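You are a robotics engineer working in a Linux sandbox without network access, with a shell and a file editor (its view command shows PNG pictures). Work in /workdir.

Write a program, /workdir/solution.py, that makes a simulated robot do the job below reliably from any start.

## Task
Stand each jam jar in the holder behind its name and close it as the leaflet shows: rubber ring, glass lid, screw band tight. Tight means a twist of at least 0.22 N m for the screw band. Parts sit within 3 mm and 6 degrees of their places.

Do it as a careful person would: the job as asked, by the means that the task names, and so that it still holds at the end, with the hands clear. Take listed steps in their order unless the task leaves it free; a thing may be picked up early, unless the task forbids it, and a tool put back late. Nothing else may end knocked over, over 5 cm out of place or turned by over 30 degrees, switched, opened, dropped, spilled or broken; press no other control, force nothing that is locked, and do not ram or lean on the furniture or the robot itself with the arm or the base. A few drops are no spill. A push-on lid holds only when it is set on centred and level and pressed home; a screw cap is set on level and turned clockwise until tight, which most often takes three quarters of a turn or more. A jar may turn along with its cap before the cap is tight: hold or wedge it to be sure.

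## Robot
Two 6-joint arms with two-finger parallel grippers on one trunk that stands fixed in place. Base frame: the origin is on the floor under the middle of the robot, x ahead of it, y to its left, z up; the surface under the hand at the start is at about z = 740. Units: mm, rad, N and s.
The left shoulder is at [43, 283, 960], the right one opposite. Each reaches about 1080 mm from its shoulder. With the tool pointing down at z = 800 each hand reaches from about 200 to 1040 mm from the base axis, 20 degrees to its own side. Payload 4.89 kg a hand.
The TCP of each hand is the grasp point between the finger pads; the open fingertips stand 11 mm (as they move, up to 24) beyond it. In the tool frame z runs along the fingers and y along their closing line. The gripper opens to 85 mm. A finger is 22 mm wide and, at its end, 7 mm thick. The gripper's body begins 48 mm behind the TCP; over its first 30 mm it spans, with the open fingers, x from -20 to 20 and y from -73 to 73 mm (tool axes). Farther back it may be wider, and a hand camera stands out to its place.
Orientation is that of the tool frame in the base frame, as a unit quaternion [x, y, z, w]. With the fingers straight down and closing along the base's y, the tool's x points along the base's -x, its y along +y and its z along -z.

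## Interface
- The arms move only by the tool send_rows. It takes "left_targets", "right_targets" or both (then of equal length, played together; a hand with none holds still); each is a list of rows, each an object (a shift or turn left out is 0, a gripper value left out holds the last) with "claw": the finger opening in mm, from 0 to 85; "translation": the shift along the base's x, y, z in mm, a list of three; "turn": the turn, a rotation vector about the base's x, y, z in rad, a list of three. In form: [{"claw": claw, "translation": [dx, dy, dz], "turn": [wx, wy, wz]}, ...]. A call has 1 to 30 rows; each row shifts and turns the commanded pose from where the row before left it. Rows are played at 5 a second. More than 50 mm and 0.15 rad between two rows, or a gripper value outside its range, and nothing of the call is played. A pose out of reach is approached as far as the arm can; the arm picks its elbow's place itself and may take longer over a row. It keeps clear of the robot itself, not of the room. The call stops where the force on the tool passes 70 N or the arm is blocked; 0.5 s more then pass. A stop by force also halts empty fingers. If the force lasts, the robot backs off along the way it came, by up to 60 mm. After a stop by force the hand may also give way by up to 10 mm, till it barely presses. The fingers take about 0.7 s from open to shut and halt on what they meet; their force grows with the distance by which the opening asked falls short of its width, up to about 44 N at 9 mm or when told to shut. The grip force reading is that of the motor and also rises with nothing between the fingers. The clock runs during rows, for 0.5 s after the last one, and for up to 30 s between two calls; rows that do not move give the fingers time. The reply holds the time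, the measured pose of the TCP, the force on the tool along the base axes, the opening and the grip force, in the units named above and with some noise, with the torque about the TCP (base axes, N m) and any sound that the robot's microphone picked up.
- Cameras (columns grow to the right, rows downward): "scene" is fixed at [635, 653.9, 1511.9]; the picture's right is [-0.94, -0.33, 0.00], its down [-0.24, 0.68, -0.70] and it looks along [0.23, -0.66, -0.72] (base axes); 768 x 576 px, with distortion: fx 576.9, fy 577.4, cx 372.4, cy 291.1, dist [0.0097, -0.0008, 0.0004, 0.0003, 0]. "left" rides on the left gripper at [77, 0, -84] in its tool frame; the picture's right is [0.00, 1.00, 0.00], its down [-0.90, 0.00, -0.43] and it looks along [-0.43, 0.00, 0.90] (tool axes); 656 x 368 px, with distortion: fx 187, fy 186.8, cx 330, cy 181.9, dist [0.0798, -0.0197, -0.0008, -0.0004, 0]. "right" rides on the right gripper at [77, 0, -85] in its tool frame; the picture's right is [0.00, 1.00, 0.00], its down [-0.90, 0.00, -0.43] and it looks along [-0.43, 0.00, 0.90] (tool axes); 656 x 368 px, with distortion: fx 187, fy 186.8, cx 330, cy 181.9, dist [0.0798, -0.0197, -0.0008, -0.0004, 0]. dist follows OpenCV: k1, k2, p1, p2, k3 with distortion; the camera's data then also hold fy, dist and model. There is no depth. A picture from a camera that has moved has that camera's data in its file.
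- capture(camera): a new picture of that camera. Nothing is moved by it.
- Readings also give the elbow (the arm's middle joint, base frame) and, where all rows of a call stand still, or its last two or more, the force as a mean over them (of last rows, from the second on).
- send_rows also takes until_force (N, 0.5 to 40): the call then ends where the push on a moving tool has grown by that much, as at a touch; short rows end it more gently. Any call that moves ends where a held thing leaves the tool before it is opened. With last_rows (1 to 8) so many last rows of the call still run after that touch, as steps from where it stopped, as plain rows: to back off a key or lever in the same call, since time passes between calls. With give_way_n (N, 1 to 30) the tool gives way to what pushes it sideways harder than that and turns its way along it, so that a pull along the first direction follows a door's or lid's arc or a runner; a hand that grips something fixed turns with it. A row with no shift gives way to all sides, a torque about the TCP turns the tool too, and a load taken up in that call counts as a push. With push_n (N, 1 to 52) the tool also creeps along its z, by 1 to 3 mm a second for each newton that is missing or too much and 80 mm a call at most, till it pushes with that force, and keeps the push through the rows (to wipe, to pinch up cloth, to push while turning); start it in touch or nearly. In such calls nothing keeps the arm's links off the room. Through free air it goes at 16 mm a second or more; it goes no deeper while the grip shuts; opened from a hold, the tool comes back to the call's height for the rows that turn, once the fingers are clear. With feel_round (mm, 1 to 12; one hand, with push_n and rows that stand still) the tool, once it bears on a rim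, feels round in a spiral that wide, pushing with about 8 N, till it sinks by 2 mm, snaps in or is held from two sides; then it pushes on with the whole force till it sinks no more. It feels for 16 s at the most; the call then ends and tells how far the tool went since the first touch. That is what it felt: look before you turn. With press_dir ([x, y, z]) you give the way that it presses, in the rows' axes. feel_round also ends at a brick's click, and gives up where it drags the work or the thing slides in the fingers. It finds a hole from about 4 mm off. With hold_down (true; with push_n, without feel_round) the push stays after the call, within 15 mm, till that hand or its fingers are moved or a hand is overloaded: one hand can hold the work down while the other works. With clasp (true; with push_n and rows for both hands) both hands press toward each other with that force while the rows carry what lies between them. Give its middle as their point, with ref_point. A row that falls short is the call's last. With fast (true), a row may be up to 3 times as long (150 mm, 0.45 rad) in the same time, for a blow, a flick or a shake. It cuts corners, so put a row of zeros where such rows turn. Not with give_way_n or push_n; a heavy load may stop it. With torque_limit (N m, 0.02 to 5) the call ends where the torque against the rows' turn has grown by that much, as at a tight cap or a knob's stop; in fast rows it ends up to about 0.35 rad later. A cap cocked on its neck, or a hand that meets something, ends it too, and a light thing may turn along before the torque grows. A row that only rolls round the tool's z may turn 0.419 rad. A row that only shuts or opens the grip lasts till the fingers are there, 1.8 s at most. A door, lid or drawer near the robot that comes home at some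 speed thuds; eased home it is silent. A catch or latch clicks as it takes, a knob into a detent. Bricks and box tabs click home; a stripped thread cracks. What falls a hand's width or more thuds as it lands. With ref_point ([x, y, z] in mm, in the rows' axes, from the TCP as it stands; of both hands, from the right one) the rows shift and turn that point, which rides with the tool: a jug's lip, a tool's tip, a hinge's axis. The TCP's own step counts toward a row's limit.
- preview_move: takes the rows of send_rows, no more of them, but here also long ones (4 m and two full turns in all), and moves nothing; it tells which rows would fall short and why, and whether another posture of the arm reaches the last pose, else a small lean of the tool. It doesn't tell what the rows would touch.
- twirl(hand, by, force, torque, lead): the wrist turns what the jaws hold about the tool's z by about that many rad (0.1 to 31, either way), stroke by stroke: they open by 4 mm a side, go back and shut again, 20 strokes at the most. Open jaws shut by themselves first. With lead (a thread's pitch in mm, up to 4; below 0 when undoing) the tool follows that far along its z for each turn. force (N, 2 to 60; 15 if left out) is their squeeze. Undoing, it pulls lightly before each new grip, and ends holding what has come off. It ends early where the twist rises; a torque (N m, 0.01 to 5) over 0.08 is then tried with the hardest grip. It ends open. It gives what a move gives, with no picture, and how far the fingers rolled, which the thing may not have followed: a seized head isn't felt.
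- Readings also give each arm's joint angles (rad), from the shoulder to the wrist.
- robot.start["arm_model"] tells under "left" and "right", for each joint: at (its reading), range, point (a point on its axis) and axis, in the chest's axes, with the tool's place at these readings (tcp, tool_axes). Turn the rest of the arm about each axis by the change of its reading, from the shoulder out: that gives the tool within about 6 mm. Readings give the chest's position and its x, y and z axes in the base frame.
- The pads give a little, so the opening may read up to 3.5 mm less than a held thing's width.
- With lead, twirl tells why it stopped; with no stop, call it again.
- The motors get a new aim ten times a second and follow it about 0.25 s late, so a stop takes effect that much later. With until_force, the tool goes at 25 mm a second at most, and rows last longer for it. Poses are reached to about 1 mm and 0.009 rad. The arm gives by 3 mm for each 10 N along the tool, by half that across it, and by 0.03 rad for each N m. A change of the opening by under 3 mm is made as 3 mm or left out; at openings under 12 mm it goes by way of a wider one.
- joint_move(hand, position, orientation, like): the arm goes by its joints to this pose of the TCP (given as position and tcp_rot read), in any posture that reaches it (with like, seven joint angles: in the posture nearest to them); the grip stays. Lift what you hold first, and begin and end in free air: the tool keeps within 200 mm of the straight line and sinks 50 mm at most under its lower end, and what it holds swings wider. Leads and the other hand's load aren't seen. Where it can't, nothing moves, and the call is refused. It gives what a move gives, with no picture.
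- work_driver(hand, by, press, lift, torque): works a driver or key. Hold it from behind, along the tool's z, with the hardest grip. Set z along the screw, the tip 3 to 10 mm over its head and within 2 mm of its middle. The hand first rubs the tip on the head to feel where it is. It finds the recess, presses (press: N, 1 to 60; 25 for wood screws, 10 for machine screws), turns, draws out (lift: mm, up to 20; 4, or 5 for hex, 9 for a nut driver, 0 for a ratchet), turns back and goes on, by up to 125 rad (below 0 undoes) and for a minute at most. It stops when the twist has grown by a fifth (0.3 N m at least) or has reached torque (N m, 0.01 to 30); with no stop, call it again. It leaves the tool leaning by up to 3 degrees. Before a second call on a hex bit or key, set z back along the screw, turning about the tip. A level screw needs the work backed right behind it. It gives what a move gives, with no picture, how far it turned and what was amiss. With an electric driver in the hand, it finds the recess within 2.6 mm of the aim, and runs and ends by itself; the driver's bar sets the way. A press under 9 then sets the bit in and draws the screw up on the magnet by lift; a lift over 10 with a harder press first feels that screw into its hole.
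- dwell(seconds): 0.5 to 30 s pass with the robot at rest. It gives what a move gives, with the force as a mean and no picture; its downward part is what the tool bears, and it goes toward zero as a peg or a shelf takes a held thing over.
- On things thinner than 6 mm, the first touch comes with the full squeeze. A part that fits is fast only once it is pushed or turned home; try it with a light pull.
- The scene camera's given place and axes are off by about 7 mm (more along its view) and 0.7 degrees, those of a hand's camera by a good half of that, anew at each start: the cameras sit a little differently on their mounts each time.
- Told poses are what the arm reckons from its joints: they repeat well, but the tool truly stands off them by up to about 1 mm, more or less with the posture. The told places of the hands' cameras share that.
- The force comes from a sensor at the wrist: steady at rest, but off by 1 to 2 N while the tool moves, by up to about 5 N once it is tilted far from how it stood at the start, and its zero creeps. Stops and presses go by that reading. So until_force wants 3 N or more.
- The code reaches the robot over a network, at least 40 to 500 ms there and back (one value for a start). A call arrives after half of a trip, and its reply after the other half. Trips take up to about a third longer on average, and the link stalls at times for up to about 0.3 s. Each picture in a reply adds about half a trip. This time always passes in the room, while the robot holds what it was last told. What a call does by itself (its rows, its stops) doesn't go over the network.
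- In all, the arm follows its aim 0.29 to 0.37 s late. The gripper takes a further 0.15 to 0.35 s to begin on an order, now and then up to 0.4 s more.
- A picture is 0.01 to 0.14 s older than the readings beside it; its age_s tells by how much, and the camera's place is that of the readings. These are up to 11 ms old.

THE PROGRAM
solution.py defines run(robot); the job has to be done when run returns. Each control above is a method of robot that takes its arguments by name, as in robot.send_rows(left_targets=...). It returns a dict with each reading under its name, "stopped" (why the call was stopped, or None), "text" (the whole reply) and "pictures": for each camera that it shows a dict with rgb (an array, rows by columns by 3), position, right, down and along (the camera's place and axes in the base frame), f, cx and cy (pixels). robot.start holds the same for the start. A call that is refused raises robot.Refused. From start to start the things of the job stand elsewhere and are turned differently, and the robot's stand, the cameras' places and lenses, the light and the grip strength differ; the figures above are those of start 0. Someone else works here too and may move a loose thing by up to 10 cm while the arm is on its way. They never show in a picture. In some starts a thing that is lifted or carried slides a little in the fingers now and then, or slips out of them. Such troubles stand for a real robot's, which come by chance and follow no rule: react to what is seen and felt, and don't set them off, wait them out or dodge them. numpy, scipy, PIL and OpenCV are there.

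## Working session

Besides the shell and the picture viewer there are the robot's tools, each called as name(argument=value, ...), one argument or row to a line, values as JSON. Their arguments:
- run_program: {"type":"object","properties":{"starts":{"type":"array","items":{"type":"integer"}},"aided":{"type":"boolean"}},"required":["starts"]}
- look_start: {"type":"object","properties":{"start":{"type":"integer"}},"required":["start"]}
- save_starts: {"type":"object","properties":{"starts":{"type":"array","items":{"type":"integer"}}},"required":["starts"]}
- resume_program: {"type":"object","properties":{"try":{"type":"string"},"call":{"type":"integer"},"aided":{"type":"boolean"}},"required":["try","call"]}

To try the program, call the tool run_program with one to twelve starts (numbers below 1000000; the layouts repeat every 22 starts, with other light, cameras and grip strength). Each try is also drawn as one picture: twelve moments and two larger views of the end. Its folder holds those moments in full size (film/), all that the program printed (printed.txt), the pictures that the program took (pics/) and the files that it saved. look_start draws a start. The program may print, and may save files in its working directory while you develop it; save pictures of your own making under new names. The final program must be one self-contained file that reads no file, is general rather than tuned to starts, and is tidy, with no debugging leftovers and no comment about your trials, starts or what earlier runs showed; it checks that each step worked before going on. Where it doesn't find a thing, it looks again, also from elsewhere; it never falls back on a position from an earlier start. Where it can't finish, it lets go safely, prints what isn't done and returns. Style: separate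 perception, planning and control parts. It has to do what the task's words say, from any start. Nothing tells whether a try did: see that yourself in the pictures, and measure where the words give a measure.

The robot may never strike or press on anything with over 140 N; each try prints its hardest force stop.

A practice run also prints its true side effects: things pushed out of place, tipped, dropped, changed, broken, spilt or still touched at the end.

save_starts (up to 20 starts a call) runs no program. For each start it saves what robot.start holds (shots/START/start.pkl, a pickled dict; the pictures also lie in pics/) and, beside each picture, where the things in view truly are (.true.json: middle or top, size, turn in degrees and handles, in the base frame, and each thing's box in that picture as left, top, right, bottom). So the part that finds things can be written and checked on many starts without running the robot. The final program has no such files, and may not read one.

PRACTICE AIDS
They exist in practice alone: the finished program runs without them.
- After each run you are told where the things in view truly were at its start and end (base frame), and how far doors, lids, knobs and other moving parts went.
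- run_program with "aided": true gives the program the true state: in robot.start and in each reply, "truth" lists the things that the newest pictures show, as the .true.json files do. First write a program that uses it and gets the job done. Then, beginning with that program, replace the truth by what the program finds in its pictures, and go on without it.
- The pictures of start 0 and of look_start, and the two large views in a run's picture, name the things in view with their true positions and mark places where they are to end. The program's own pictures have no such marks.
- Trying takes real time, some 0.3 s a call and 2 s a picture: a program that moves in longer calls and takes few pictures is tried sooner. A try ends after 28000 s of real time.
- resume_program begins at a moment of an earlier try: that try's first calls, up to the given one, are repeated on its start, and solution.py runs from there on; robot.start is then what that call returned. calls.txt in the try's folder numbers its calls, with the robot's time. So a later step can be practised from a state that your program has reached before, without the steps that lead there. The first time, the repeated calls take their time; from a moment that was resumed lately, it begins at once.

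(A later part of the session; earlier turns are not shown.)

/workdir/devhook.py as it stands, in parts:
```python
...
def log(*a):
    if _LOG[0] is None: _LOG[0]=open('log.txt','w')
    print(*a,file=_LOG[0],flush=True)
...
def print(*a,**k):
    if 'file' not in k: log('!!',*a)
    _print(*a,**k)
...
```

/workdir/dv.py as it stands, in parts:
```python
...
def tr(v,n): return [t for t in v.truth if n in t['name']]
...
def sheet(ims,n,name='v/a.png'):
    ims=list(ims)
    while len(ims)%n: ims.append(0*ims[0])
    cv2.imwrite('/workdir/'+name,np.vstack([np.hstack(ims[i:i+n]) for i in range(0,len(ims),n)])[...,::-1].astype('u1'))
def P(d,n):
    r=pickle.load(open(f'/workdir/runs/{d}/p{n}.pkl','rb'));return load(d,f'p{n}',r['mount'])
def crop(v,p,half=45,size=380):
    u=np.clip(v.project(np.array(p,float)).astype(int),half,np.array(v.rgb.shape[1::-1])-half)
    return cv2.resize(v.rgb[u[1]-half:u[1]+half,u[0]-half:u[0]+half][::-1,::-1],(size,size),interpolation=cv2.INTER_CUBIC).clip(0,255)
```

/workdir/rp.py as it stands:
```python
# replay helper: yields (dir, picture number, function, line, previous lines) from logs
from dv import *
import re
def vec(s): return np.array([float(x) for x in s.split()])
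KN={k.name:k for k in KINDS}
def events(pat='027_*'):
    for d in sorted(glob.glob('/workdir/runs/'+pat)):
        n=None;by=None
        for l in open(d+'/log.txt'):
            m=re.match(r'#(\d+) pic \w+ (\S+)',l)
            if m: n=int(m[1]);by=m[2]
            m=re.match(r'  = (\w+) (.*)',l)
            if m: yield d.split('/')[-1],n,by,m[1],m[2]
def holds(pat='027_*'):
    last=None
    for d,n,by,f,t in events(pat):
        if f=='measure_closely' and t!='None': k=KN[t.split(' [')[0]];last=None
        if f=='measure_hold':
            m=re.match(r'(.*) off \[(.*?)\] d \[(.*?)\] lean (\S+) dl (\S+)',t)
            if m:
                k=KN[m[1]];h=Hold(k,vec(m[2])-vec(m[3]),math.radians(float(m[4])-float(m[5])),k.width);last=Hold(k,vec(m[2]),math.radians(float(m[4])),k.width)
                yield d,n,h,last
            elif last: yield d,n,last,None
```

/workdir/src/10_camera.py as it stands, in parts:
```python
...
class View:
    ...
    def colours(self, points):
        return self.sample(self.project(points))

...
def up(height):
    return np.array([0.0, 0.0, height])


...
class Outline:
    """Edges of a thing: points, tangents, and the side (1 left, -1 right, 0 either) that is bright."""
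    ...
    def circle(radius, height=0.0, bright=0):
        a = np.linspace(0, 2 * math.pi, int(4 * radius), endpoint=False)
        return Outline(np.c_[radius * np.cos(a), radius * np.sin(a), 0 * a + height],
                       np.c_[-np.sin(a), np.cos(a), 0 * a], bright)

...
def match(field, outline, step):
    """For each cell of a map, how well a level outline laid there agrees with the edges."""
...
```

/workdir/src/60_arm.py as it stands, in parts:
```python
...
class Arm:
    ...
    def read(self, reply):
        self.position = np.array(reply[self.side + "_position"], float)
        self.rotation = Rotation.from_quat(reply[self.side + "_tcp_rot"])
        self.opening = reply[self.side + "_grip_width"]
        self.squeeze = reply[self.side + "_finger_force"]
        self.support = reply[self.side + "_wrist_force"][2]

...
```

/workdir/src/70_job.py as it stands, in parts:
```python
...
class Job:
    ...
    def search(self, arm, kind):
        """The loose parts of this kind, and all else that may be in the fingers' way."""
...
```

```bash
cd /workdir && grep -h "press<sink<lay_ring" runs/027_*/log.txt runs/025_*/log.txt | cut -c1-130 | awk '{print $1,$7,$12,$13,$14,$18,$19}' | head -90 | column -c 200; sed -n '/^#227 /,/^#245 /p' runs/027_start3/log.txt | cut -c1-220
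```

```text
#227 t367.7 l move<settle<hover [666.3, 18.2, 837.1] [4.9, 0.2, -0.2] F [0.4, 0.3, -0.4] Mz -0.01 w 42.2 0.7 
#228 t369.6 l press<sink<lay_ring [666.5, 18.1, 830.1] [4.9, 0.2, -0.2] F [0.9, -0.2, 0.6] Mz -0.01 w 42.2 1.2 
!! Setback: the fingers did not meet the jar's rim.
#229 pic left look<still_holds<put_back
  = measure_hold rubber ring off [ -0.04   0.01 -18.3 ] d [-0.28  0.02  0.06] lean 0.0 dl 0.0 | true-est [ 0.54 -0.1   0.2 ] tilt 0 yaw -85.0 rubbe
#230 t371.5 l move<rise<go [665.7, 18.2, 862.1] [4.9, 0.2, -0.2] F [0.6, 0.0, -0.5] Mz -0.01 w 41.9 0.1 
#231 t375.5 l move<go<put_back [844.5, 372.7, 861.6] [0.2, -0.3, 0.3] F [0.2, 0.3, -0.4] Mz -0.02 w 41.9 0.0 
#232 t377.4 l move<go<put_back [843.9, 372.4, 791.6] [0.2, -0.3, 0.3] F [0.5, 0.0, -0.1] Mz -0.01 w 41.9 0.1 
#233 t380.1 l feel<put_back<free_hands [843.7, 372.3, 776.6] [0.2, -0.3, 0.3] F [0.6, 0.1, 0.0] Mz 0.0 w 41.9 0.1 
#234 t381.7 l grip<release<put_back [843.8, 372.3, 776.7] [0.2, 0.2, 0.1] F [0.5, 0.5, 0.2] Mz -0.01 w 52.8 0.1 
#235 t383.6 l move<rise<free_hands [843.8, 372.2, 859.8] [0.2, -0.0, 0.1] F [0.9, 0.2, -0.4] Mz -0.03 w 52.8 0.0 
#236 t385.6 l move<go<search [900.3, 269.5, 949.0] [-0.3, -0.2, -0.1] F [0.6, 0.5, -0.4] Mz 0.0 w 84.8 0.1 
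#237 pic left look<search<choose
  = find_parts rubber ring [844. 212. 760.]1.00 [844. 292. 760.]0.99
#238 t388.3 l move<go<choose [844.5, 212.1, 850.8] [0.2, 0.0, -0.1] F [0.9, 0.3, 0.0] Mz -0.01 w 84.8 0.1 
#239 t389.9 l move<go<choose [844.9, 211.8, 816.9] [-0.3, 0.1, -0.1] F [0.8, 0.1, -0.2] Mz 0.0 w 84.8 0.0 
#240 pic left look<choose<fetch
  = measure_closely rubber ring [844.78 212.27 760.  ] sh 0.94 yaw 0 | true-est [0.22 0.73 0.  ] tilt 0 yaw -90.0 rubbe
#241 t391.9 l move<fetch<add [844.8, 212.0, 801.7] [-0.3, 0.1, -0.1] F [1.0, 0.4, -0.2] Mz 0.0 w 56.1 0.0 
#242 t393.1 l move<settle<fetch [844.7, 211.8, 794.6] [0.2, 0.1, -0.1] F [0.5, 0.4, -0.3] Mz -0.01 w 56.1 0.0 
#243 t395.0 l feel<fetch<add [844.6, 212.5, 776.5] [0.2, 0.1, -0.1] F [0.7, 0.3, -0.1] Mz -0.01 w 56.1 0.1 
#244 t396.6 l grip<pinch_lightly<fetch [844.6, 212.4, 776.5] [0.2, 0.2, 0.3] F [0.4, 0.5, 0.0] Mz -0.02 w 42.2 0.2 
#245 t398.1 l grip<pinch_lightly<fetch [844.6, 212.4, 776.5] [0.2, 0.2, 0.3] F [0.5, 0.6, 0.0] Mz -0.02 w 47.2 0.0 bash: column: command not found
```

```bash
cd /workdir && grep -h "press<sink<lay_ring" runs/027_*/log.txt runs/025_*/log.txt | sed 's/[][,]//g' | awk '{printf "%s z%s F%s | ", $1,$7,$14} NR%8==0{print ""}'; echo; python3 - <<'E'
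from dv import *
ims=[]
for d,n,p in (('027_start3',229,None),('027_start3',237,(844,372,762))):
    v=P(d,n);print([(t['centre'],t['tilt']) for t in tr(v,'ring')]);ims.append(crop(v,p or v.tool.position-up(17),70,500))
sheet(ims,2)
E
```

```text
#179 z833.2 F4.3 | #180 z833.2 F4.7 | #211 z833.4 F3.7 | #212 z833.4 F5.4 | #239 z833.5 F4.5 | #240 z833.5 F4.7 | #269 z833.4 F4.4 | #270 z833.4 F4.2 | 
#353 z831.8 F3.2 | #177 z832.0 F5.5 | #234 z831.8 F5.0 | #272 z831.6 F4.0 | #213 z831.6 F5.0 | #253 z831.9 F2.6 | #287 z833.0 F4.3 | #288 z833.0 F3.1 | 
#323 z833.9 F3.7 | #324 z833.8 F4.7 | #365 z834.2 F3.6 | #366 z834.1 F6.1 | #465 z833.5 F4.1 | #466 z833.5 F4.8 | #184 z831.8 F4.3 | #228 z830.1 F0.6 | 
#258 z836.3 F4.6 | #259 z836.2 F4.5 | #307 z831.6 F4.4 | #200 z832.2 F6.5 | #231 z828.3 F0.4 | #266 z832.4 F3.8 | #267 z825.2 F0.9 | #308 z833.6 F3.7 | 
#309 z833.6 F3.6 | #356 z832.9 F3.3 | #357 z832.9 F3.5 | #413 z834.0 F3.5 | #414 z834.2 F2.0 | #184 z832.3 F5.6 | #185 z832.3 F3.7 | #210 z829.8 F0.3 | 
#241 z833.0 F5.1 | #242 z833.1 F3.5 | #270 z832.1 F5.6 | #310 z834.2 F3.9 | #311 z834.3 F2.9 | #334 z838.8 F5.6 | #335 z838.8 F3.3 | #195 z832.5 F3.2 | 
#196 z832.3 F4.8 | #226 z832.6 F3.7 | #227 z832.5 F5.6 | #273 z833.9 F1.7 | #274 z833.7 F4.3 | #309 z833.2 F4.5 | #310 z833.2 F4.4 | #361 z833.3 F2.1 | 
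#362 z833.2 F4.7 | #190 z832.8 F5.4 | #191 z832.9 F4.9 | #218 z832.1 F4.5 | #248 z832.3 F4.9 | #249 z832.3 F3.5 | #287 z832.2 F4.2 | #205 z833.7 F3.6 | 
#206 z833.7 F4.6 | #235 z833.2 F5.3 | #236 z833.0 F4.9 | #285 z831.4 F1.7 | #316 z833.8 F4.0 | #317 z833.7 F4.8 | 
[([667.0, 18.0, 814.0], 0), ([845.0, 293.0, 762.0], 0), ([845.0, 213.0, 762.0], 0), ([674.0, -64.0, 814.0], 0)]
[([667.0, 18.0, 814.0], 0), ([845.0, 293.0, 762.0], 0), ([845.0, 213.0, 762.0], 0), ([674.0, -64.0, 814.0], 0)]
```

View /workdir/v/a.png

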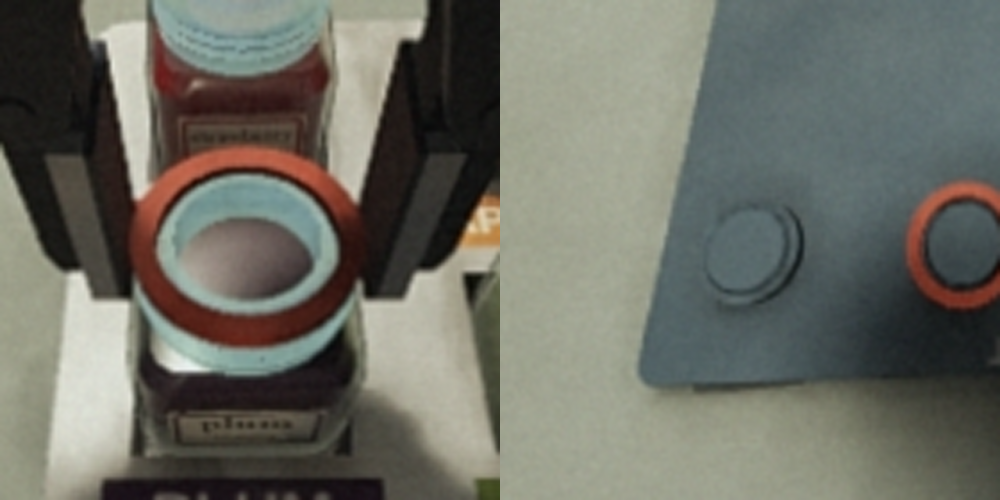

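```bash
cd /workdir && echo "== 7"; sed -n '/^#183 /,/^#192 /p' runs/027_start7/log.txt | cut -c1-190; echo "== 12 tight"; grep -n "screw<\|!! Setback: a band" runs/027_start12/log.txt | sed 's/stopped in row/STOP/; s/(right hand): the torque against the turn//' | cut -c1-170 | head -50
```

```text
== 7
#183 t362.5 l move<settle<hover [664.7, -43.6, 838.0] [-5.8, -0.2, -0.3] F [0.2, 0.8, -0.4] Mz -0.01 w 42.3 0.1 
#184 t364.7 l press<sink<lay_ring [664.6, -43.5, 832.3] [-5.8, -0.4, -0.3] F [-1.7, 1.4, 5.6] Mz 0.02 w 42.3 1.1 
#185 t366.9 l press<sink<lay_ring [664.7, -43.5, 832.3] [-5.8, -0.4, -0.3] F [-0.8, 1.5, 3.7] Mz 0.01 w 42.3 0.3 
#186 t369.3 l grip<release<leave [664.7, -43.5, 832.3] [-5.8, -0.4, -0.3] F [-0.5, 0.8, -0.7] Mz 0.02 w 53.2 0.1 
#187 t371.1 l move<rise<go [664.4, -43.2, 858.6] [-5.8, -0.4, -0.3] F [0.0, 0.7, -0.9] Mz -0.01 w 53.2 0.1 
#188 t373.0 l move<go<look_into [742.0, -51.4, 859.0] [-5.8, 0.1, 0.3] F [-0.3, 0.9, -0.3] Mz 0.0 w 53.2 0.0 
#189 pic left look<look_into<lay_ring
  = find_top jar [665.7  -42.64 752.  ] sh 0.61 yaw 0 | true-est [-0.7  -0.36  0.  ] tilt 0 yaw -96.0 goose
!! Setback: the rubber ring for gooseberry is no longer in its place.
#190 t377.0 l move<go<search [900.3, 270.0, 948.6] [0.1, 0.1, -0.1] F [-0.1, 1.2, -1.0] Mz 0.0 w 85.0 0.1 
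#191 pic left look<search<choose
  = find_parts rubber ring [829. 386. 760.]1.00 [828. 306. 760.]1.00 [827. 226. 760.]1.00
#192 t380.6 l move<go<choose [829.4, 386.0, 850.0] [0.1, 0.0, -0.1] F [-0.3, 0.8, -0.8] Mz 0.01 w 85.0 0.1 
== 12 tight
587:#451 t718.3 r screw<start_band<add [679.6, -46.5, 833.5] [-114.7, 0.0, 0.0] F [-1.4, -0.2, 4.4] Mz 0.04 w 50.3 26.1 
597:#460 t742.2 r screw<tighten<fill [679.4, -45.6, 830.9] [-114.7, -0.3, -0.0] F [-2.6, -2.6, 5.3] Mz 0.03 w 49.9 24.8 
603:#466 t758.2 r screw<tighten<fill [680.1, -45.5, 831.9] [23.3, 0.1, -0.1] F [1.6, 1.1, -0.3] Mz -0.32 w 50.3 25.3 STOP 14 (right hand): the torque grew by the amount a
604:#467 t759.6 r screw<tighten<fill [680.2, -45.8, 831.3] [15.4, 0.2, -0.1] F [1.1, 0.1, 0.1] Mz -0.02 w 49.9 24.8 STOP 3 (right hand): the torque grew by the amount ask
632:#490 t803.4 r screw<start_band<add [663.0, 34.2, 833.5] [-114.2, -0.0, -0.2] F [-0.8, -0.1, 4.5] Mz 0.04 w 50.3 24.2 
642:#499 t827.3 r screw<tighten<fill [663.5, 34.6, 830.6] [-114.5, -0.1, -0.2] F [-0.1, -0.2, 2.3] Mz 0.03 w 49.9 25.3 
649:#506 t844.2 r screw<tighten<fill [663.5, 34.7, 832.4] [23.9, -0.3, -0.1] F [2.4, 1.6, -0.4] Mz -0.13 w 50.3 25.3 STOP 14 (right hand): the torque grew by the amount a
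650:#507 t845.6 r screw<tighten<fill [663.4, 34.2, 831.5] [7.7, -0.3, -0.1] F [0.6, -0.3, 2.4] Mz 0.2 w 49.5 23.4 
655:#512 t855.1 r screw<tighten<fill [663.3, 33.9, 831.9] [113.6, 0.4, -0.1] F [0.2, -1.0, -0.2] Mz -0.09 w 50.3 25.8 STOP 2 (right hand): the torque grew by the amount a
656:#513 t856.4 r screw<tighten<fill [662.8, 34.0, 831.2] [106.1, 0.3, -0.1] F [0.3, 0.6, 0.0] Mz -0.11 w 49.9 25.4 STOP 3 (right hand): the torque grew by the amount ask
688:#540 t905.1 r screw<start_band<add [757.8, -30.0, 833.6] [-114.7, -0.4, -0.1] F [0.5, -0.3, 2.5] Mz 0.03 w 49.9 23.8 
698:#549 t928.7 r screw<tighten<fill [757.4, -30.3, 830.5] [-114.2, 0.1, 0.3] F [-1.4, -0.5, 3.6] Mz 0.03 w 49.9 25.4 
703:#554 t943.6 r screw<tighten<fill [757.4, -30.0, 829.6] [23.2, 0.0, 0.0] F [1.7, 0.8, -0.9] Mz -0.1 w 50.3 25.0 STOP 14 (right hand): the torque grew by the amount ask
704:#555 t945.0 r screw<tighten<fill [757.8, -30.1, 829.0] [7.2, -0.2, -0.0] F [1.0, -0.3, 2.4] Mz 0.27 w 48.8 21.4 
709:#560 t954.5 r screw<tighten<fill [757.2, -30.4, 832.0] [113.4, -0.2, -0.0] F [0.9, 1.0, -0.8] Mz -0.08 w 50.3 28.0 STOP 2 (right hand): the torque grew by the amount 
710:#561 t955.9 r screw<tighten<fill [757.4, -30.3, 830.9] [97.0, 0.0, -0.2] F [-1.3, -0.2, 4.1] Mz 0.19 w 48.8 23.9 
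714:#565 t962.4 r screw<tighten<fill [757.6, -30.4, 831.1] [112.8, -0.1, -0.1] F [0.4, 0.3, 0.6] Mz -0.07 w 50.3 27.6 STOP 2 (right hand): the torque grew by the amount a
715:#566 t963.8 r screw<tighten<fill [757.6, -30.8, 830.4] [96.6, 0.1, -0.1] F [-0.9, -1.2, 4.7] Mz 0.25 w 48.8 23.9 
719:#570 t970.6 r screw<tighten<fill [757.6, -30.1, 830.8] [112.4, 0.1, -0.1] F [0.5, 0.0, -0.2] Mz -0.46 w 50.3 27.7 STOP 2 (right hand): the torque grew by the amount a
720:#571 t972.0 r screw<tighten<fill [757.4, -29.2, 830.0] [96.9, 0.1, -0.1] F [-0.2, 0.0, 5.1] Mz 0.23 w 48.8 24.5 
723:!! Setback: a band did not get tight.
733:#582 t992.5 r screw<tighten<fill [757.8, -30.4, 832.6] [113.8, 0.0, 0.0] F [1.1, 0.4, 0.1] Mz -0.06 w 50.3 28.0 STOP 2 (right hand): the torque grew by the amount ask
734:#583 t993.9 r screw<tighten<fill [757.6, -30.4, 832.0] [97.2, 0.1, -0.1] F [-0.9, -1.2, 4.5] Mz 0.13 w 48.8 24.3 
738:#587 t1000.3 r screw<tighten<fill [757.9, -30.5, 831.1] [112.8, 0.1, -0.1] F [0.5, -0.5, 0.4] Mz -0.37 w 50.3 27.5 STOP 2 (right hand): the torque grew by the amount 
739:#588 t1001.8 r screw<tighten<fill [757.6, -30.3, 830.3] [97.0, 0.0, 0.0] F [-0.1, 0.7, 3.1] Mz 0.17 w 48.8 24.3 
743:#592 t1007.6 r screw<tighten<fill [757.9, -30.0, 831.5] [113.1, 0.1, -0.1] F [0.6, -0.1, -0.6] Mz -0.05 w 50.3 28.3 STOP 2 (right hand): the torque grew by the amount
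744:#593 t1009.0 r screw<tighten<fill [757.4, -29.9, 830.7] [96.6, 0.2, -0.2] F [-0.4, -0.7, 3.4] Mz 0.19 w 48.8 23.9 
748:#597 t1015.1 r screw<tighten<fill [757.6, -30.3, 831.2] [113.2, -0.1, 0.2] F [0.7, 0.1, -0.4] Mz -0.08 w 50.3 27.2 STOP 2 (right hand): the torque grew by the amount 
749:#598 t1016.5 r screw<tighten<fill [757.7, -30.5, 830.3] [96.5, -0.1, 0.1] F [-1.1, -0.5, 2.9] Mz 0.18 w 48.8 24.2 
754:#603 t1023.7 r screw<tighten<fill [757.5, -29.7, 831.9] [113.3, -0.1, 0.1] F [0.6, -0.8, -0.7] Mz -0.41 w 50.3 28.1 STOP 2 (right hand): the torque grew by the amount
755:#604 t1025.2 r screw<tighten<fill [757.5, -29.8, 830.5] [97.1, -0.2, -0.0] F [-1.4, -0.1, 3.9] Mz 0.09 w 48.8 24.5 
759:!! Setback: a band did not get tight.
769:#616 t1047.0 r screw<tighten<fill [757.7, -29.7, 832.2] [113.8, 0.1, 0.1] F [0.9, 0.1, -0.1] Mz 0.0 w 50.3 28.3 STOP 2 (right hand): the torque grew by the amount ask
770:#617 t1048.4 r screw<tighten<fill [757.6, -29.5, 831.3] [97.4, 0.1, -0.1] F [-0.2, -0.3, 3.5] Mz 0.09 w 49.1 24.6 
775:#622 t1055.9 r screw<tighten<fill [757.7, -30.4, 831.8] [113.1, -0.3, 0.2] F [0.2, 0.8, -0.3] Mz -0.09 w 50.3 27.4 STOP 2 (right hand): the torque grew by the amount 
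776:#623 t1057.3 r screw<tighten<fill [757.6, -30.4, 831.1] [96.7, -0.4, 0.1] F [-1.1, -0.6, 4.7] Mz 0.08 w 48.8 23.9 
782:#629 t1066.2 r screw<tighten<fill [758.0, -30.4, 832.0] [113.9, -0.3, 0.0] F [0.1, 0.7, -0.9] Mz -0.01 w 50.3 28.1 STOP 2 (right hand): the torque grew by the amount 
783:#630 t1067.6 r screw<tighten<fill [757.7, -30.7, 831.1] [97.4, -0.2, -0.1] F [-1.6, -1.0, 4.2] Mz 0.1 w 49.1 24.5 
787:#634 t1074.0 r screw<tighten<fill [757.3, -30.0, 830.5] [113.0, -0.1, 0.2] F [-0.1, 1.3, -0.3] Mz -0.14 w 50.3 27.4 STOP 2 (right hand): the torque grew by the amount
788:#635 t1075.5 r screw<tighten<fill [757.6, -30.2, 829.4] [96.9, -0.1, -0.1] F [-1.0, -0.7, 4.5] Mz 0.13 w 49.1 24.5 
792:#639 t1082.1 r screw<tighten<fill [757.4, -29.6, 830.3] [112.7, 0.0, 0.3] F [0.9, 1.4, -0.8] Mz -0.34 w 50.3 27.6 STOP 2 (right hand): the torque grew by the amount a
793:#640 t1083.5 r screw<tighten<fill [757.6, -30.1, 829.5] [96.6, -0.0, 0.2] F [-0.8, 0.3, 3.2] Mz 0.1 w 48.8 24.1 
796:!! Setback: a band did not get tight.
807:#652 t1105.2 r screw<tighten<fill [757.7, -30.0, 832.8] [113.8, -0.2, -0.0] F [0.8, 0.7, -0.3] Mz 0.0 w 50.3 27.9 STOP 2 (right hand): the torque grew by the amount a
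808:#653 t1106.6 r screw<tighten<fill [757.4, -29.8, 831.6] [97.3, -0.2, -0.1] F [-0.8, -0.2, 3.0] Mz 0.09 w 49.1 24.7 
812:#657 t1112.7 r screw<tighten<fill [757.7, -29.8, 831.0] [113.8, -0.2, -0.1] F [1.2, 0.6, -0.5] Mz -0.04 w 50.3 27.3 STOP 2 (right hand): the torque grew by the amount
813:#658 t1114.0 r screw<tighten<fill [757.6, -30.0, 830.1] [104.4, -0.1, -0.1] F [0.6, -0.9, -0.4] Mz -0.19 w 49.5 24.7 STOP 3 (right hand): the torque grew by the amoun
```

```bash
cd /workdir && grep -n "screw<\|!! Setback: a [bg]\|find_top screw" runs/027_start15/log.txt | sed 's/stopped in row/STOP/; s/(right hand): the torque.*//' | cut -c1-170 | head -30; grep -B14 "lid did not go" runs/027_start15/log.txt | grep -v " pic " | cut -c1-250; grep -h "torque grew" runs/027_start15/log.txt | head -1 | cut -c120-600
```

```text
865:!! Setback: a glass lid did not go down to its seat.
936:#715 t1149.0 r screw<start_band<add [666.8, -42.0, 834.1] [-114.7, 0.0, 0.0] F [0.7, 0.0, 2.7] Mz 0.05 w 50.4 34.2 
941:  = find_top screw band [666.91 -42.04 809.5 ] sh 0.79 yaw 0 | true-est [ 0.09  0.04 -1.5 ] tilt 0 yaw 65.0 screw
947:#725 t1172.9 r screw<tighten<fill [667.0, -41.6, 830.7] [-114.2, 0.1, 0.1] F [0.1, -0.5, 2.3] Mz 0.06 w 49.9 35.8 
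953:#731 t1188.9 r screw<tighten<fill [667.1, -41.5, 831.9] [24.1, 0.1, -0.1] F [0.1, -0.3, 0.1] Mz -0.16 w 49.9 43.2 STOP 14 
954:#732 t1190.2 r screw<tighten<fill [667.2, -41.5, 831.5] [17.1, 0.1, -0.1] F [1.2, -0.6, -0.6] Mz -0.01 w 50.4 42.2 STOP 3 
984:#757 t1236.7 r screw<start_band<add [669.5, 40.5, 833.8] [-114.7, 0.2, -0.0] F [0.2, -0.3, 2.5] Mz 0.06 w 50.4 34.9 
989:  = find_top screw band [669.62  40.19 809.5 ] sh 0.82 yaw 0 | true-est [-0.62 -0.19 -1.5 ] tilt 0 yaw 64.0 screw
994:#766 t1259.5 r screw<tighten<fill [669.7, 40.4, 830.7] [-114.3, -0.2, 0.0] F [-0.1, -1.0, 4.2] Mz 0.05 w 49.5 36.2 
1000:#772 t1276.3 r screw<tighten<fill [670.1, 40.6, 831.6] [22.3, 0.0, 0.0] F [0.6, -0.9, 0.4] Mz -0.07 w 49.9 42.9 STOP 14 
1001:#773 t1277.5 r screw<tighten<fill [670.0, 40.7, 831.1] [15.7, -0.1, -0.0] F [0.2, -0.4, -0.3] Mz 0.0 w 50.4 42.6 STOP 3 
1035:#802 t1329.6 r screw<start_band<add [747.0, -44.5, 833.3] [-115.0, -0.2, 0.0] F [0.8, 0.6, 3.1] Mz 0.05 w 49.9 42.7 
1040:  = find_top screw band [747.19 -44.23 809.5 ] sh 0.86 yaw 0 | true-est [-0.19  0.23 -1.5 ] tilt 0 yaw 109.0 screw
1046:#812 t1354.4 r screw<tighten<fill [747.1, -43.9, 830.7] [-114.6, -0.1, -0.1] F [-3.0, 0.8, 4.5] Mz 0.05 w 49.9 36.0 
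1053:#819 t1371.6 r screw<tighten<fill [747.2, -44.0, 830.9] [22.4, -0.1, -0.2] F [0.7, -0.4, 0.1] Mz -0.37 w 49.9 37.3 STOP 14 
1054:#820 t1372.9 r screw<tighten<fill [746.8, -44.1, 830.4] [15.1, 0.2, -0.3] F [-0.6, -0.6, -0.2] Mz -0.01 w 49.9 37.0 STOP 3 
#646 t1033.5 r move<rise<go [830.4, -147.0, 862.6] [-0.2, 0.2, 0.1] F [0.2, -0.3, -1.3] Mz 0.01 w 42.5 41.7 
#647 t1035.5 r move<go<look_into [824.5, -46.2, 862.4] [-1.7, -7.8, 0.1] F [1.4, -0.7, -0.6] Mz 0.03 w 42.5 42.0 
  = measure_hold glass lid off [  8.73  -0.01 -27.09] d [ 2.62 -0.36 -2.06] lean 7.5 dl 0.0 | true-est [-5.22  0.47  3.69] tilt 8 yaw -92.0 glass
  = find_top rubber ring [746.61 -43.8  752.  ] sh 0.87 yaw 0 | true-est [-0.61 -0.2  60.  ] tilt 0 yaw -110.0 rubbe
#649 t1037.6 r move<hover<lay_lid [738.4, -43.4, 862.0] [-1.7, -7.6, -0.2] F [1.2, 0.2, -0.4] Mz 0.01 w 42.5 42.1 
#650 t1038.8 r move<settle<hover [737.8, -44.2, 851.3] [-1.7, -7.6, -0.2] F [0.9, -0.8, -0.4] Mz 0.04 w 42.5 42.2 
#651 t1040.2 r move<settle<hover [738.0, -42.6, 852.0] [-1.7, -7.6, -0.2] F [1.0, -0.6, -0.7] Mz 0.03 w 42.5 41.7 
#652 t1041.3 r move<settle<hover [738.6, -43.8, 851.2] [-1.7, -7.9, 0.1] F [1.5, -0.2, -0.6] Mz 0.02 w 42.5 41.6 
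#653 t1042.5 r move<settle<hover [737.7, -43.4, 851.3] [-1.7, -7.4, 0.3] F [1.3, -0.4, -0.2] Mz 0.02 w 42.5 41.8 
#654 t1044.5 r press<sink<lower [738.1, -43.1, 846.0] [-1.9, -7.4, 0.4] F [2.2, 1.3, 5.4] Mz 0.02 w 42.5 41.8 
#655 t1046.5 r press<sink<lower [738.0, -43.3, 845.9] [-1.7, -7.3, 0.1] F [0.7, -0.3, 4.4] Mz 0.03 w 42.5 42.0 
#656 t1053.1 r press<lower<lay_lid [741.7, -44.6, 840.4] [-1.8, -7.6, 0.6] F [2.0, 0.0, 1.3] Mz 0.03 w 42.5 41.9 the right tool went since the first touch: [3.6, -1.2, -5.2] stopped in row 10 (right hand): it sank and bears again, or is held from two
#657 t1055.0 r press<sink<lower [742.4, -44.5, 840.3] [-1.8, -7.6, 0.6] F [2.1, -0.6, 2.7] Mz 0.03 w 42.5 41.7 
!! Setback: a glass lid did not go down to its seat.
ed in row 14 (right hand): the torque grew by the amount asked; the commanded pose is now the measured one
```

```bash
cd /workdir && awk '/= calibrate/{c++} c>=4' runs/027_start20/log.txt | grep -v "move<\| pic " | cut -c1-200 | head -42; echo == 14;  grep -B12 "jar did not go" runs/027_start14/log.txt | grep -v " pic \|settle<" | cut -c1-250
```

```text
  = calibrate [-0.07  0.06  0.13] [   0.55  -37.82 -110.36] H(690.9,56.0,-2.2) true [698.0, 61.0] -2.0 sh 0.61
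  = read_names ['gooseberry', 'plum', 'apricot', 'strawberry']
  = find_parts jar [925. 488. 752.]0.95 [898. 231. 752.]0.89 [921. 389. 752.]0.86 [909. 310. 752.]0.67
  = measure_closely jar [925.09 487.53 752.  ] sh 0.94 yaw -25 | true-est [5.91 5.47 0.  ] tilt 0 yaw -114.0 plum 
#89 t195.5 l feel<fetch<add [925.0, 487.9, 830.0] [-24.7, -0.2, -0.4] F [-0.8, 0.8, 1.1] Mz -0.01 w 62.1 0.0 stopped in row 6 (left hand): TOUCH
!! Setback: the fingers met something beside a jar.
#90 t197.0 l grip<free_hands<fill [925.0, 487.8, 830.1] [-24.8, -0.2, -0.3] F [-0.6, 0.6, 0.9] Mz -0.01 w 62.4 0.7 
  = find_parts jar [933. 448. 752.]0.92 [921. 389. 752.]0.87 [898. 230. 752.]0.83 [909. 309. 752.]0.66
  = measure_closely jar [932.46 447.63 752.  ] sh 0.94 yaw -27 | true-est [6.54 5.37 0.  ] tilt 0 yaw -120.0 plum 
#99 t215.0 l feel<fetch<add [932.9, 447.7, 800.1] [63.3, 0.0, 0.2] F [0.2, -0.4, 0.8] Mz 0.02 w 62.1 0.1 
#100 t216.9 l grip<fetch<add [932.9, 447.8, 800.5] [63.3, 0.0, 0.2] F [0.9, 0.8, 0.6] Mz 0.03 w 48.8 29.0 
  = measure_hold None
  = measure_hold None
  = read_jar ('plum', False)
  = measure_hold None
  = refine_holder H(691.5,54.7,-2.2) true [698.0, 61.0] -2.0 sh 0.40
  = find_holder H(691.2,55.4,-2.2) true [698.0, 61.0] -2.0
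  = refine_holder H(691.2,55.4,-2.2) true [698.0, 61.0] -2.0 sh 0.94
  = measure_hold None
  = refine_holder H(691.8,54.8,-2.2) true [698.0, 61.0] -2.0 sh 0.39
  = find_holder H(691.2,55.4,-2.2) true [698.0, 61.0] -2.0
  = refine_holder H(691.2,55.4,-2.2) true [698.0, 61.0] -2.0 sh 0.93
  = measure_hold None
  = refine_holder H(691.9,54.9,-2.2) true [698.0, 61.0] -2.0 sh 0.40
  = find_holder H(691.1,55.5,-2.2) true [698.0, 61.0] -2.0
  = refine_holder H(691.1,55.5,-2.2) true [698.0, 61.0] -2.0 sh 0.94
!! Setback: the place for a part was not seen.
  = measure_hold None
#120 t261.9 l feel<put_back<free_hands [932.5, 447.7, 800.6] [63.2, -0.2, 0.0] F [0.5, 0.2, 0.3] Mz 0.02 w 48.8 28.4 
#121 t263.8 l grip<release<put_back [932.5, 447.7, 800.6] [63.2, -0.2, 0.0] F [0.4, 0.3, 0.2] Mz 0.02 w 59.2 0.0 
  = find_parts jar [930. 449. 752.]0.94 [920. 389. 752.]0.86 [898. 231. 752.]0.85 [909. 310. 752.]0.64
  = measure_closely jar [898.37 230.41 752.  ] sh 0.89 yaw -1 | true-est [6.63 5.59 0.  ] tilt 0 yaw -98.0 apric
#129 t278.3 l feel<fetch<add [898.5, 230.1, 812.3] [-0.9, 0.1, -0.0] F [1.2, 0.0, -0.5] Mz 0.01 w 62.1 0.2 stopped in row 9 (left hand): TOUCH
!! Setback: the fingers met something beside a jar.
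#130 t279.7 l grip<free_hands<fill [898.5, 230.1, 812.6] [-0.9, 0.1, -0.1] F [1.3, -0.1, -0.5] Mz 0.02 w 62.1 0.1 
  = find_parts jar [930. 449. 752.]0.92 [898. 230. 752.]0.86 [920. 389. 752.]0.85 [909. 309. 752.]0.65
  = measure_closely jar [920.4  389.29 752.  ] sh 0.89 yaw -7 | true-est [6.6  5.71 0.  ] tilt 0 yaw -98.0 goose
#138 t296.1 l feel<fetch<add [920.5, 388.9, 799.4] [82.9, 0.0, 0.2] F [1.2, 0.2, -0.4] Mz 0.01 w 62.1 0.1 
#139 t298.6 l grip<fetch<add [920.4, 388.9, 799.9] [82.9, 0.0, 0.0] F [0.8, 0.3, -0.8] Mz -0.01 w 47.9 36.0 
  = measure_hold None
  = measure_hold None
  = read_jar ('gooseberry', False)
== 14
  = refine_holder H(698.3,-3.8,-2.1) true [698.0, -4.0] -2.0 sh 0.96
#90 t179.4 l move<hover<stand_jar [669.7, 38.6, 884.6] [-2.1, 0.0, 0.0] F [0.9, -0.5, -1.7] Mz -0.01 w 48.0 40.5 
#96 t189.6 l press<sink<lower [669.7, 38.2, 815.1] [-1.9, 0.0, 0.0] F [-0.4, 0.7, -1.0] Mz 0.01 w 48.0 39.5 
#97 t191.8 l press<sink<lower [670.2, 38.1, 806.2] [-1.9, 0.0, 0.0] F [-0.6, -0.1, 2.2] Mz -0.01 w 48.0 39.4 
#98 t193.9 l press<sink<lower [670.4, 38.1, 806.2] [-1.9, -0.1, 0.0] F [0.4, 0.1, 2.7] Mz 0.0 w 48.0 40.7 
#99 t211.2 l press<lower<stand_jar [671.4, 39.8, 806.3] [-2.4, 0.9, -0.0] F [-5.3, -6.8, 7.9] Mz 0.06 w 48.0 39.7 the left tool went since the first touch: [0.9, 1.5, 0.3]
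#100 t213.4 l press<sink<lower [671.6, 39.9, 806.4] [-2.3, 1.1, -0.0] F [-4.1, -7.8, 3.3] Mz 0.13 w 48.0 40.3 
!! Setback: a jar did not go down to its seat.
```

```bash
cd /workdir && python3 - <<'E'
from dv import *
ims=[]
for d,n,p in (('027_start7',189,(665,-43,812)),):
    v=P(d,n);print([(t['centre'],t['tilt']) for t in tr(v,'ring')]);ims.append(crop(v,p,70,420))
    c=v.colours(Outline.circle(19.0,64).points+[665.7,-42.6,752]);print(c[::6].round())
import re
L=open('runs/027_start12/log.txt').read().split('\n')
i=[k for k,l in enumerate(L) if 'slid in the' in l][0]
for l in L[i-9:i+42]:
    if 'move<go' not in l and 'move<rise' not in l: print(l[:190])
E
```

```text
[([829.0, 385.0, 762.0], 0), ([828.0, 305.0, 762.0], 0), ([827.0, 225.0, 762.0], 0), ([615.0, -28.0, 772.0], 180)]
[[185. 198. 188.]
 [182. 196. 183.]
 [183. 199. 183.]
 [183. 198. 186.]
 [183. 201. 185.]
 [179. 196. 180.]
 [190. 206. 189.]
 [178. 193. 177.]
 [178. 192. 179.]
 [178. 195. 184.]
 [177. 192. 180.]
 [177. 192. 180.]
 [178. 192. 182.]]
#204 pic left look<choose<fetch
  = measure_closely rubber ring [830.05 159.77 760.  ] sh 0.93 yaw 0 | true-est [-0.05  0.23  0.  ] tilt 0 yaw -91.0 rubbe
#205 t339.5 l move<fetch<add [830.2, 159.9, 802.0] [-0.1, 0.0, 0.0] F [0.3, 0.4, 0.2] Mz 0.03 w 56.2 0.1 
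#206 t340.7 l move<settle<fetch [830.0, 159.5, 794.1] [-0.1, 0.0, 0.0] F [0.2, 0.6, 0.8] Mz 0.02 w 56.2 0.1 
#207 t342.7 l feel<fetch<add [829.8, 159.7, 777.6] [-0.1, 0.0, 0.0] F [0.4, 1.1, 0.7] Mz 0.01 w 56.2 0.1 
#208 t344.3 l grip<pinch_lightly<fetch [829.8, 159.6, 777.6] [-0.1, 0.0, 0.0] F [0.4, 0.9, 0.5] Mz 0.0 w 42.5 0.8 
#209 t346.7 l move<fetch<add [829.9, 159.6, 801.5] [-0.1, 0.0, 0.0] F [0.2, 0.9, -0.1] Mz 0.0 w 42.5 0.4 
#210 pic left look<still_holds<check_hold
  = measure_hold rubber ring off [  0.08   0.2  -19.51] d [-0.17  0.2  -1.91] lean 0.0 dl 0.0 | true-est [0.02 0.2  0.01] tilt 0 yaw -91.0 rubbe
!! Setback: a rubber ring slid in the fingers.
#211 pic left look<still_holds<put_back
  = measure_hold rubber ring off [  0.1    0.23 -19.53] d [ 0.02  0.02 -0.02] lean 0.0 dl 0.0 | true-est [-0.    0.17  0.03] tilt 0 yaw -91.0 rubbe
#215 t355.2 l feel<put_back<free_hands [830.0, 160.1, 777.9] [-0.1, 0.1, -0.1] F [0.7, 0.7, 2.4] Mz 0.02 w 42.1 0.6 
#216 t356.8 l grip<release<put_back [830.1, 160.0, 777.0] [-0.1, 0.1, -0.1] F [0.2, 0.8, 0.4] Mz 0.01 w 53.0 0.1 
#219 pic left look<search<choose
  = find_parts rubber ring [833. 320. 760.]1.00 [832. 240. 760.]0.99
#222 pic left look<choose<fetch
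  = measure_closely rubber ring [833.34 319.77 760.  ] sh 0.97 yaw 0 | true-est [0.66 0.23 0.  ] tilt 0 yaw -91.0 rubbe
#223 t366.7 l move<fetch<add [833.3, 319.8, 801.6] [-0.1, 0.0, 0.2] F [0.4, 0.8, 0.7] Mz 0.03 w 56.2 0.0 
#224 t367.9 l move<settle<fetch [833.6, 320.0, 794.2] [0.2, 0.2, -0.1] F [0.1, 1.0, 0.6] Mz 0.03 w 56.2 0.1 
#225 t370.0 l feel<fetch<add [833.5, 319.9, 777.6] [0.2, 0.2, -0.1] F [0.3, 0.7, 0.3] Mz 0.02 w 56.2 0.1 
#226 t371.6 l grip<pinch_lightly<fetch [833.5, 319.9, 777.7] [0.2, 0.2, -0.1] F [0.4, 0.6, 0.2] Mz 0.02 w 42.5 0.4 
#227 t374.0 l move<fetch<add [833.7, 319.8, 801.5] [0.2, 0.1, -0.1] F [0.0, 0.8, -0.5] Mz 0.01 w 42.5 0.3 
#228 pic left look<still_holds<check_hold
  = measure_hold rubber ring off [ -0.35   0.09 -17.51] d [-0.19  0.09  0.19] lean 0.0 dl 0.0 | true-est [0.65 0.11 0.01] tilt 0 yaw -91.0 rubbe
#231 pic left look<look_into<lay_ring
  = measure_hold rubber ring off [ -0.16   0.13 -17.62] d [ 0.2   0.03 -0.12] lean 0.0 dl 0.0 | true-est [ 0.78  0.51 -0.28] tilt 0 yaw -80.0 rubbe
  = find_top jar [662.59  34.06 752.  ] sh 0.89 yaw 0 | true-est [ 0.41 -0.06  0.  ] tilt 0 yaw 100.0 plum 
#232 t381.4 l move<hover<lay_ring [662.9, 33.9, 862.2] [11.6, -0.1, -0.1] F [0.2, 1.2, 0.2] Mz 0.03 w 42.5 1.0 
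#233 t383.3 l move<settle<hover [663.0, 33.9, 837.3] [11.6, -0.1, -0.0] F [0.3, 0.8, 0.3] Mz 0.02 w 42.5 0.7 
#234 t385.3 l press<sink<lay_ring [663.0, 33.9, 831.8] [11.7, -0.1, 0.1] F [-0.4, 1.5, 5.0] Mz 0.03 w 42.5 0.7 
#235 t387.3 l grip<release<leave [663.0, 33.9, 831.8] [11.6, -0.1, -0.0] F [0.2, 0.9, 0.4] Mz 0.02 w 53.0 0.1 
#238 pic left look<look_into<lay_ring
  = find_top rubber ring [662.63  34.07 752.  ] sh 0.96 yaw 0 | true-est [ 0.37 -0.07 60.  ] tilt 0 yaw -80.0 rubbe
  = measure rubber ring [662.8  33.9 812. ] sh 0.93 yaw 0 | true-est [0.2 0.1 0. ] tilt 0 yaw -80.0 rubbe
  = measure rubber ring [662.8  33.9 812. ] sh 0.93 yaw 0 | true-est [0.2 0.1 0. ] tilt 0 yaw -80.0 rubbe
#240 pic left look<search<choose
  = find_parts rubber ring [832. 240. 760.]1.00
```

```bash
cd /workdir && cat > t25.py <<'E'
from rp import *
# per ring pick: pinch force, true slide at each later picture while "held"
for d in sorted(glob.glob('runs/027_*')+glob.glob('runs/025_*')):
    out=[];cur=None
    for l in open(d+'/log.txt'):
        m=re.search(r'grip<pinch_lightly<fetch \[(.*?)\].* w (\S+) (\S+)',l)
        if m: last=(m[2],m[3],np.array(eval(m[1])))
        if 'move<fetch' in l and 'last' in globals() and last: cur=[f'w{last[0]} f{last[1]}:'];out.append(cur);z0=last[2][2];last=None
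        m=re.match(r'#(\d+) pic left look<(still_holds<check_hold|look_into<lay_ring)',l)
        if m and cur is not None:
            v=P(d[5:],m[1]);T=tr(v,'ring')
            if T:
                t=min(T,key=lambda t:np.linalg.norm(np.array(t['centre'])-v.tool.position));cur.append(f"{t['centre'][2]-v.tool.position[2]-(762-z0):.0f}/{t['tilt']}")
        if 'release' in l: cur=None
    print(d[5:],' | '.join(' '.join(c) for c in out[:9]))
E
python3 t25.py
```

```text
025_start0 w42.0 f0.9: -3/0 -3/0 | w42.0 f1.1: -1/0 -0/0 | w42.0 f0.5: -3/0 -33/0 | w42.0 f0.5: -4/1 -4/1 | w41.6 f0.5: | w41.6 f0.7: -44/180 | w41.6 f0.8: -20/180 -20/180
025_start13 w42.0 f1.1: -0/0 -0/0 | w42.0 f0.6: -0/0 -0/0 | w42.0 f0.6: -0/0 0/1 | w42.0 f1.0: 0/0 -1/0
025_start2 w42.1 f0.7: 0/0 0/0 | w42.1 f1.1: -3/0 -3/0 | w42.1 f0.4: 0/0 -0/1 | w42.1 f0.7: 0/0 0/1
027_start10 w41.5 f0.7: 0/0 -0/0 | w41.5 f0.7: -0/0 -0/0 | w41.5 f0.5: -1/0 -4/1 | w41.5 f1.1: -1/1 -1/1
027_start11 w41.9 f0.6: -0/0 -0/0 | w41.9 f0.5: 0/0 0/1 | w41.9 f0.6: -0/0 -0/1 | w41.9 f0.7: 1/0 0/0 | w41.5 f1.0: -1/0 -0/0 | w41.9 f0.5: -0/0 -0/0 | w41.5 f0.4: 0/0 0/1 | w41.5 f0.6: -1/0 -0/0 | w41.5 f0.4: -0/0 0/0
027_start12 w42.5 f0.8: -1/0 -2/0 | w42.5 f0.8: -2/0 | w42.5 f0.4: 0/0 -0/0 | w42.5 f1.1: 0/0 -0/1 | w42.1 f0.4: -24/21
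027_start14 w42.0 f0.7: 0/0 0/1 | w42.0 f0.4: -1/0 0/0 | w42.0 f0.8: 0/0 0/1 | w42.0 f0.5: 0/0 -1/1 | w41.6 f0.6: -0/0 0/0 | w41.6 f0.7: -2/0 -1/0 | w42.0 f0.9: 0/0 -0/0 | w42.0 f0.7: 0/0 0/0 | w42.0 f0.6: -1/0 -1/0
027_start15 w42.0 f0.4: -0/0 0/0 | w42.0 f0.5: 0/0 -0/0 | w42.0 f0.6: 0/0 0/1 | w42.0 f0.4: -0/0 -0/0 | w41.1 f1.1: -0/0 -0/0 0/3 | w41.6 f1.1: -2/0 -2/0 | w41.6 f0.5: -0/0 -1/0 | w41.6 f0.8: -1/1 -2/1 | w41.6 f0.5: 0/0 -0/1
027_start18 
027_start20 w42.3 f0.6: -24/8 | w42.0 f0.8: -2/3 | w42.3 f0.6: -23/5 | w42.8 f1.0: -24/9 | w42.0 f0.5: -25/21 | w42.3 f0.6: -25/20
027_start3 w42.2 f0.7: 0/0 -0/0 | w42.2 f0.6: -1/0 -1/0 | w42.2 f0.7: -2/0 -1/1 | w42.2 f0.5: -1/0 0/0
027_start4 w42.0 f0.6: 0/0 -0/0 | w42.0 f0.5: -0/0 -0/0 | w42.0 f0.6: -0/0 -0/0 | w42.0 f0.6: 0/0 -0/1 | w41.6 f0.7: -0/0 -0/1 | w41.6 f0.6: -2/1 | w41.2 f0.4: -0/0 -0/1
027_start6 
027_start7 w42.3 f0.6: -0/0 -0/0 | w42.3 f0.6: 0/0 0/0 | w42.3 f0.4: 0/1 0/1 | w42.3 f1.1: 0/0 0/0 | w40.9 f0.5: 0/0 -0/1
027_start9 
```

```bash
cd /workdir
sed -n '/^#82 /,/^#106 /p' runs/027_start14/log.txt | grep -v "settle<" | cut -c1-200; python3 - <<'E'
from dv import *
ims=[]
for n in (87,89,101):
  try:
    v=P('027_start14',n);print(n,v.tool.position,[(t['centre'],t['tilt'],t['yaw']) for t in tr(v,'plum')]);ims.append(crop(v,v.tool.position-up(17),100,420))
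  except Exception as e: print(n,e)
sheet(ims,3)
E
```

```text
#82 t165.6 l feel<fetch<add [892.8, 419.8, 799.7] [-30.7, 0.0, 0.0] F [0.1, -0.2, 0.0] Mz 0.01 w 62.5 0.0 
#83 t167.9 l grip<fetch<add [892.9, 419.7, 799.8] [-30.7, 0.0, 0.0] F [0.9, -0.5, 0.2] Mz 0.0 w 48.0 39.8 
#84 t169.7 l move<fetch<add [893.2, 419.7, 823.6] [-30.7, 0.0, 0.0] F [0.4, 0.1, -1.6] Mz -0.03 w 48.0 40.0 
#85 pic left look<still_holds<check_hold
  = measure_hold jar off [  0.09   0.13 -47.46] d [-0.25  0.13  0.34] lean 0.0 dl 0.0 | true-est [ 0.65 -0.77 -0.14] tilt 0 yaw -121.0 plum 
#86 t172.3 l move<rise<stand_jar [892.8, 419.6, 884.8] [-30.7, 0.0, 0.0] F [-0.4, -0.4, -2.4] Mz 0.01 w 48.0 40.1 
#87 pic left look<stand_jar<add
  = measure_hold jar off [  0.07   0.11 -47.44] d [-0.02 -0.02  0.02] lean 0.0 dl 0.0 | true-est [ 0.08 -0.66 -0.36] tilt 0 yaw -121.0 plum 
  = read_jar ('plum', True)
#88 t176.9 l move<go<look_into [746.4, 35.7, 884.4] [-2.5, -0.1, 0.0] F [0.2, -0.3, -1.1] Mz -0.01 w 48.0 40.4 
#89 pic left look<look_into<stand_jar
  = measure_hold jar off [ -0.11   0.16 -47.25] d [-0.18  0.05  0.19] lean 0.0 dl 0.0 | true-est [-0.3  -0.87 -0.15] tilt 0 yaw -93.0 plum 
  = refine_holder H(698.3,-3.8,-2.1) true [698.0, -4.0] -2.0 sh 0.96
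#90 t179.4 l move<hover<stand_jar [669.7, 38.6, 884.6] [-2.1, 0.0, 0.0] F [0.9, -0.5, -1.7] Mz -0.01 w 48.0 40.5 
#96 t189.6 l press<sink<lower [669.7, 38.2, 815.1] [-1.9, 0.0, 0.0] F [-0.4, 0.7, -1.0] Mz 0.01 w 48.0 39.5 
#97 t191.8 l press<sink<lower [670.2, 38.1, 806.2] [-1.9, 0.0, 0.0] F [-0.6, -0.1, 2.2] Mz -0.01 w 48.0 39.4 
#98 t193.9 l press<sink<lower [670.4, 38.1, 806.2] [-1.9, -0.1, 0.0] F [0.4, 0.1, 2.7] Mz 0.0 w 48.0 40.7 
#99 t211.2 l press<lower<stand_jar [671.4, 39.8, 806.3] [-2.4, 0.9, -0.0] F [-5.3, -6.8, 7.9] Mz 0.06 w 48.0 39.7 the left tool went since the first touch: [0.9, 1.5, 0.3]
#100 t213.4 l press<sink<lower [671.6, 39.9, 806.4] [-2.3, 1.1, -0.0] F [-4.1, -7.8, 3.3] Mz 0.13 w 48.0 40.3 
!! Setback: a jar did not go down to its seat.
#101 pic left look<still_holds<put_back
  = measure_hold jar off [  0.25   0.04 -54.12] d [ 0.36 -0.12 -6.87] lean 0.0 dl 0.0 | true-est [-0.85 -0.93  0.72] tilt 1 yaw -92.0 plum 
#102 t216.1 l move<rise<go [673.8, 43.0, 890.1] [-2.2, 1.0, 0.7] F [-0.5, -0.6, -1.8] Mz -0.02 w 48.0 39.4 
#103 t220.5 l move<go<put_back [892.6, 420.1, 891.3] [-31.2, -0.2, 0.1] F [0.6, -0.9, -1.1] Mz 0.0 w 48.0 40.5 
#104 t222.6 l move<go<put_back [892.5, 419.0, 815.7] [-31.3, -0.2, 0.1] F [0.2, -0.6, -1.4] Mz 0.01 w 48.0 39.5 
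#105 t225.1 l feel<put_back<free_hands [892.4, 419.3, 806.0] [-31.3, -0.2, 0.1] F [0.3, 0.2, 0.5] Mz -0.01 w 48.0 39.9 stopped in row 8 (left hand): TOUCH
#106 t226.9 l grip<release<put_back [892.4, 419.3, 806.0] [-31.3, -0.3, -0.0] F [0.4, -0.1, 0.5] Mz -0.02 w 59.2 0.1 
87 [892.8 419.6 884.8] [([893.0, 419.0, 868.0], 0, -121.0)]
89 [746.4  35.7 884.4] [([746.0, 35.0, 868.0], 0, -93.0)]
101 [671.6  39.9 806.4] [([671.0, 39.0, 784.0], 1, -92.0)]
```

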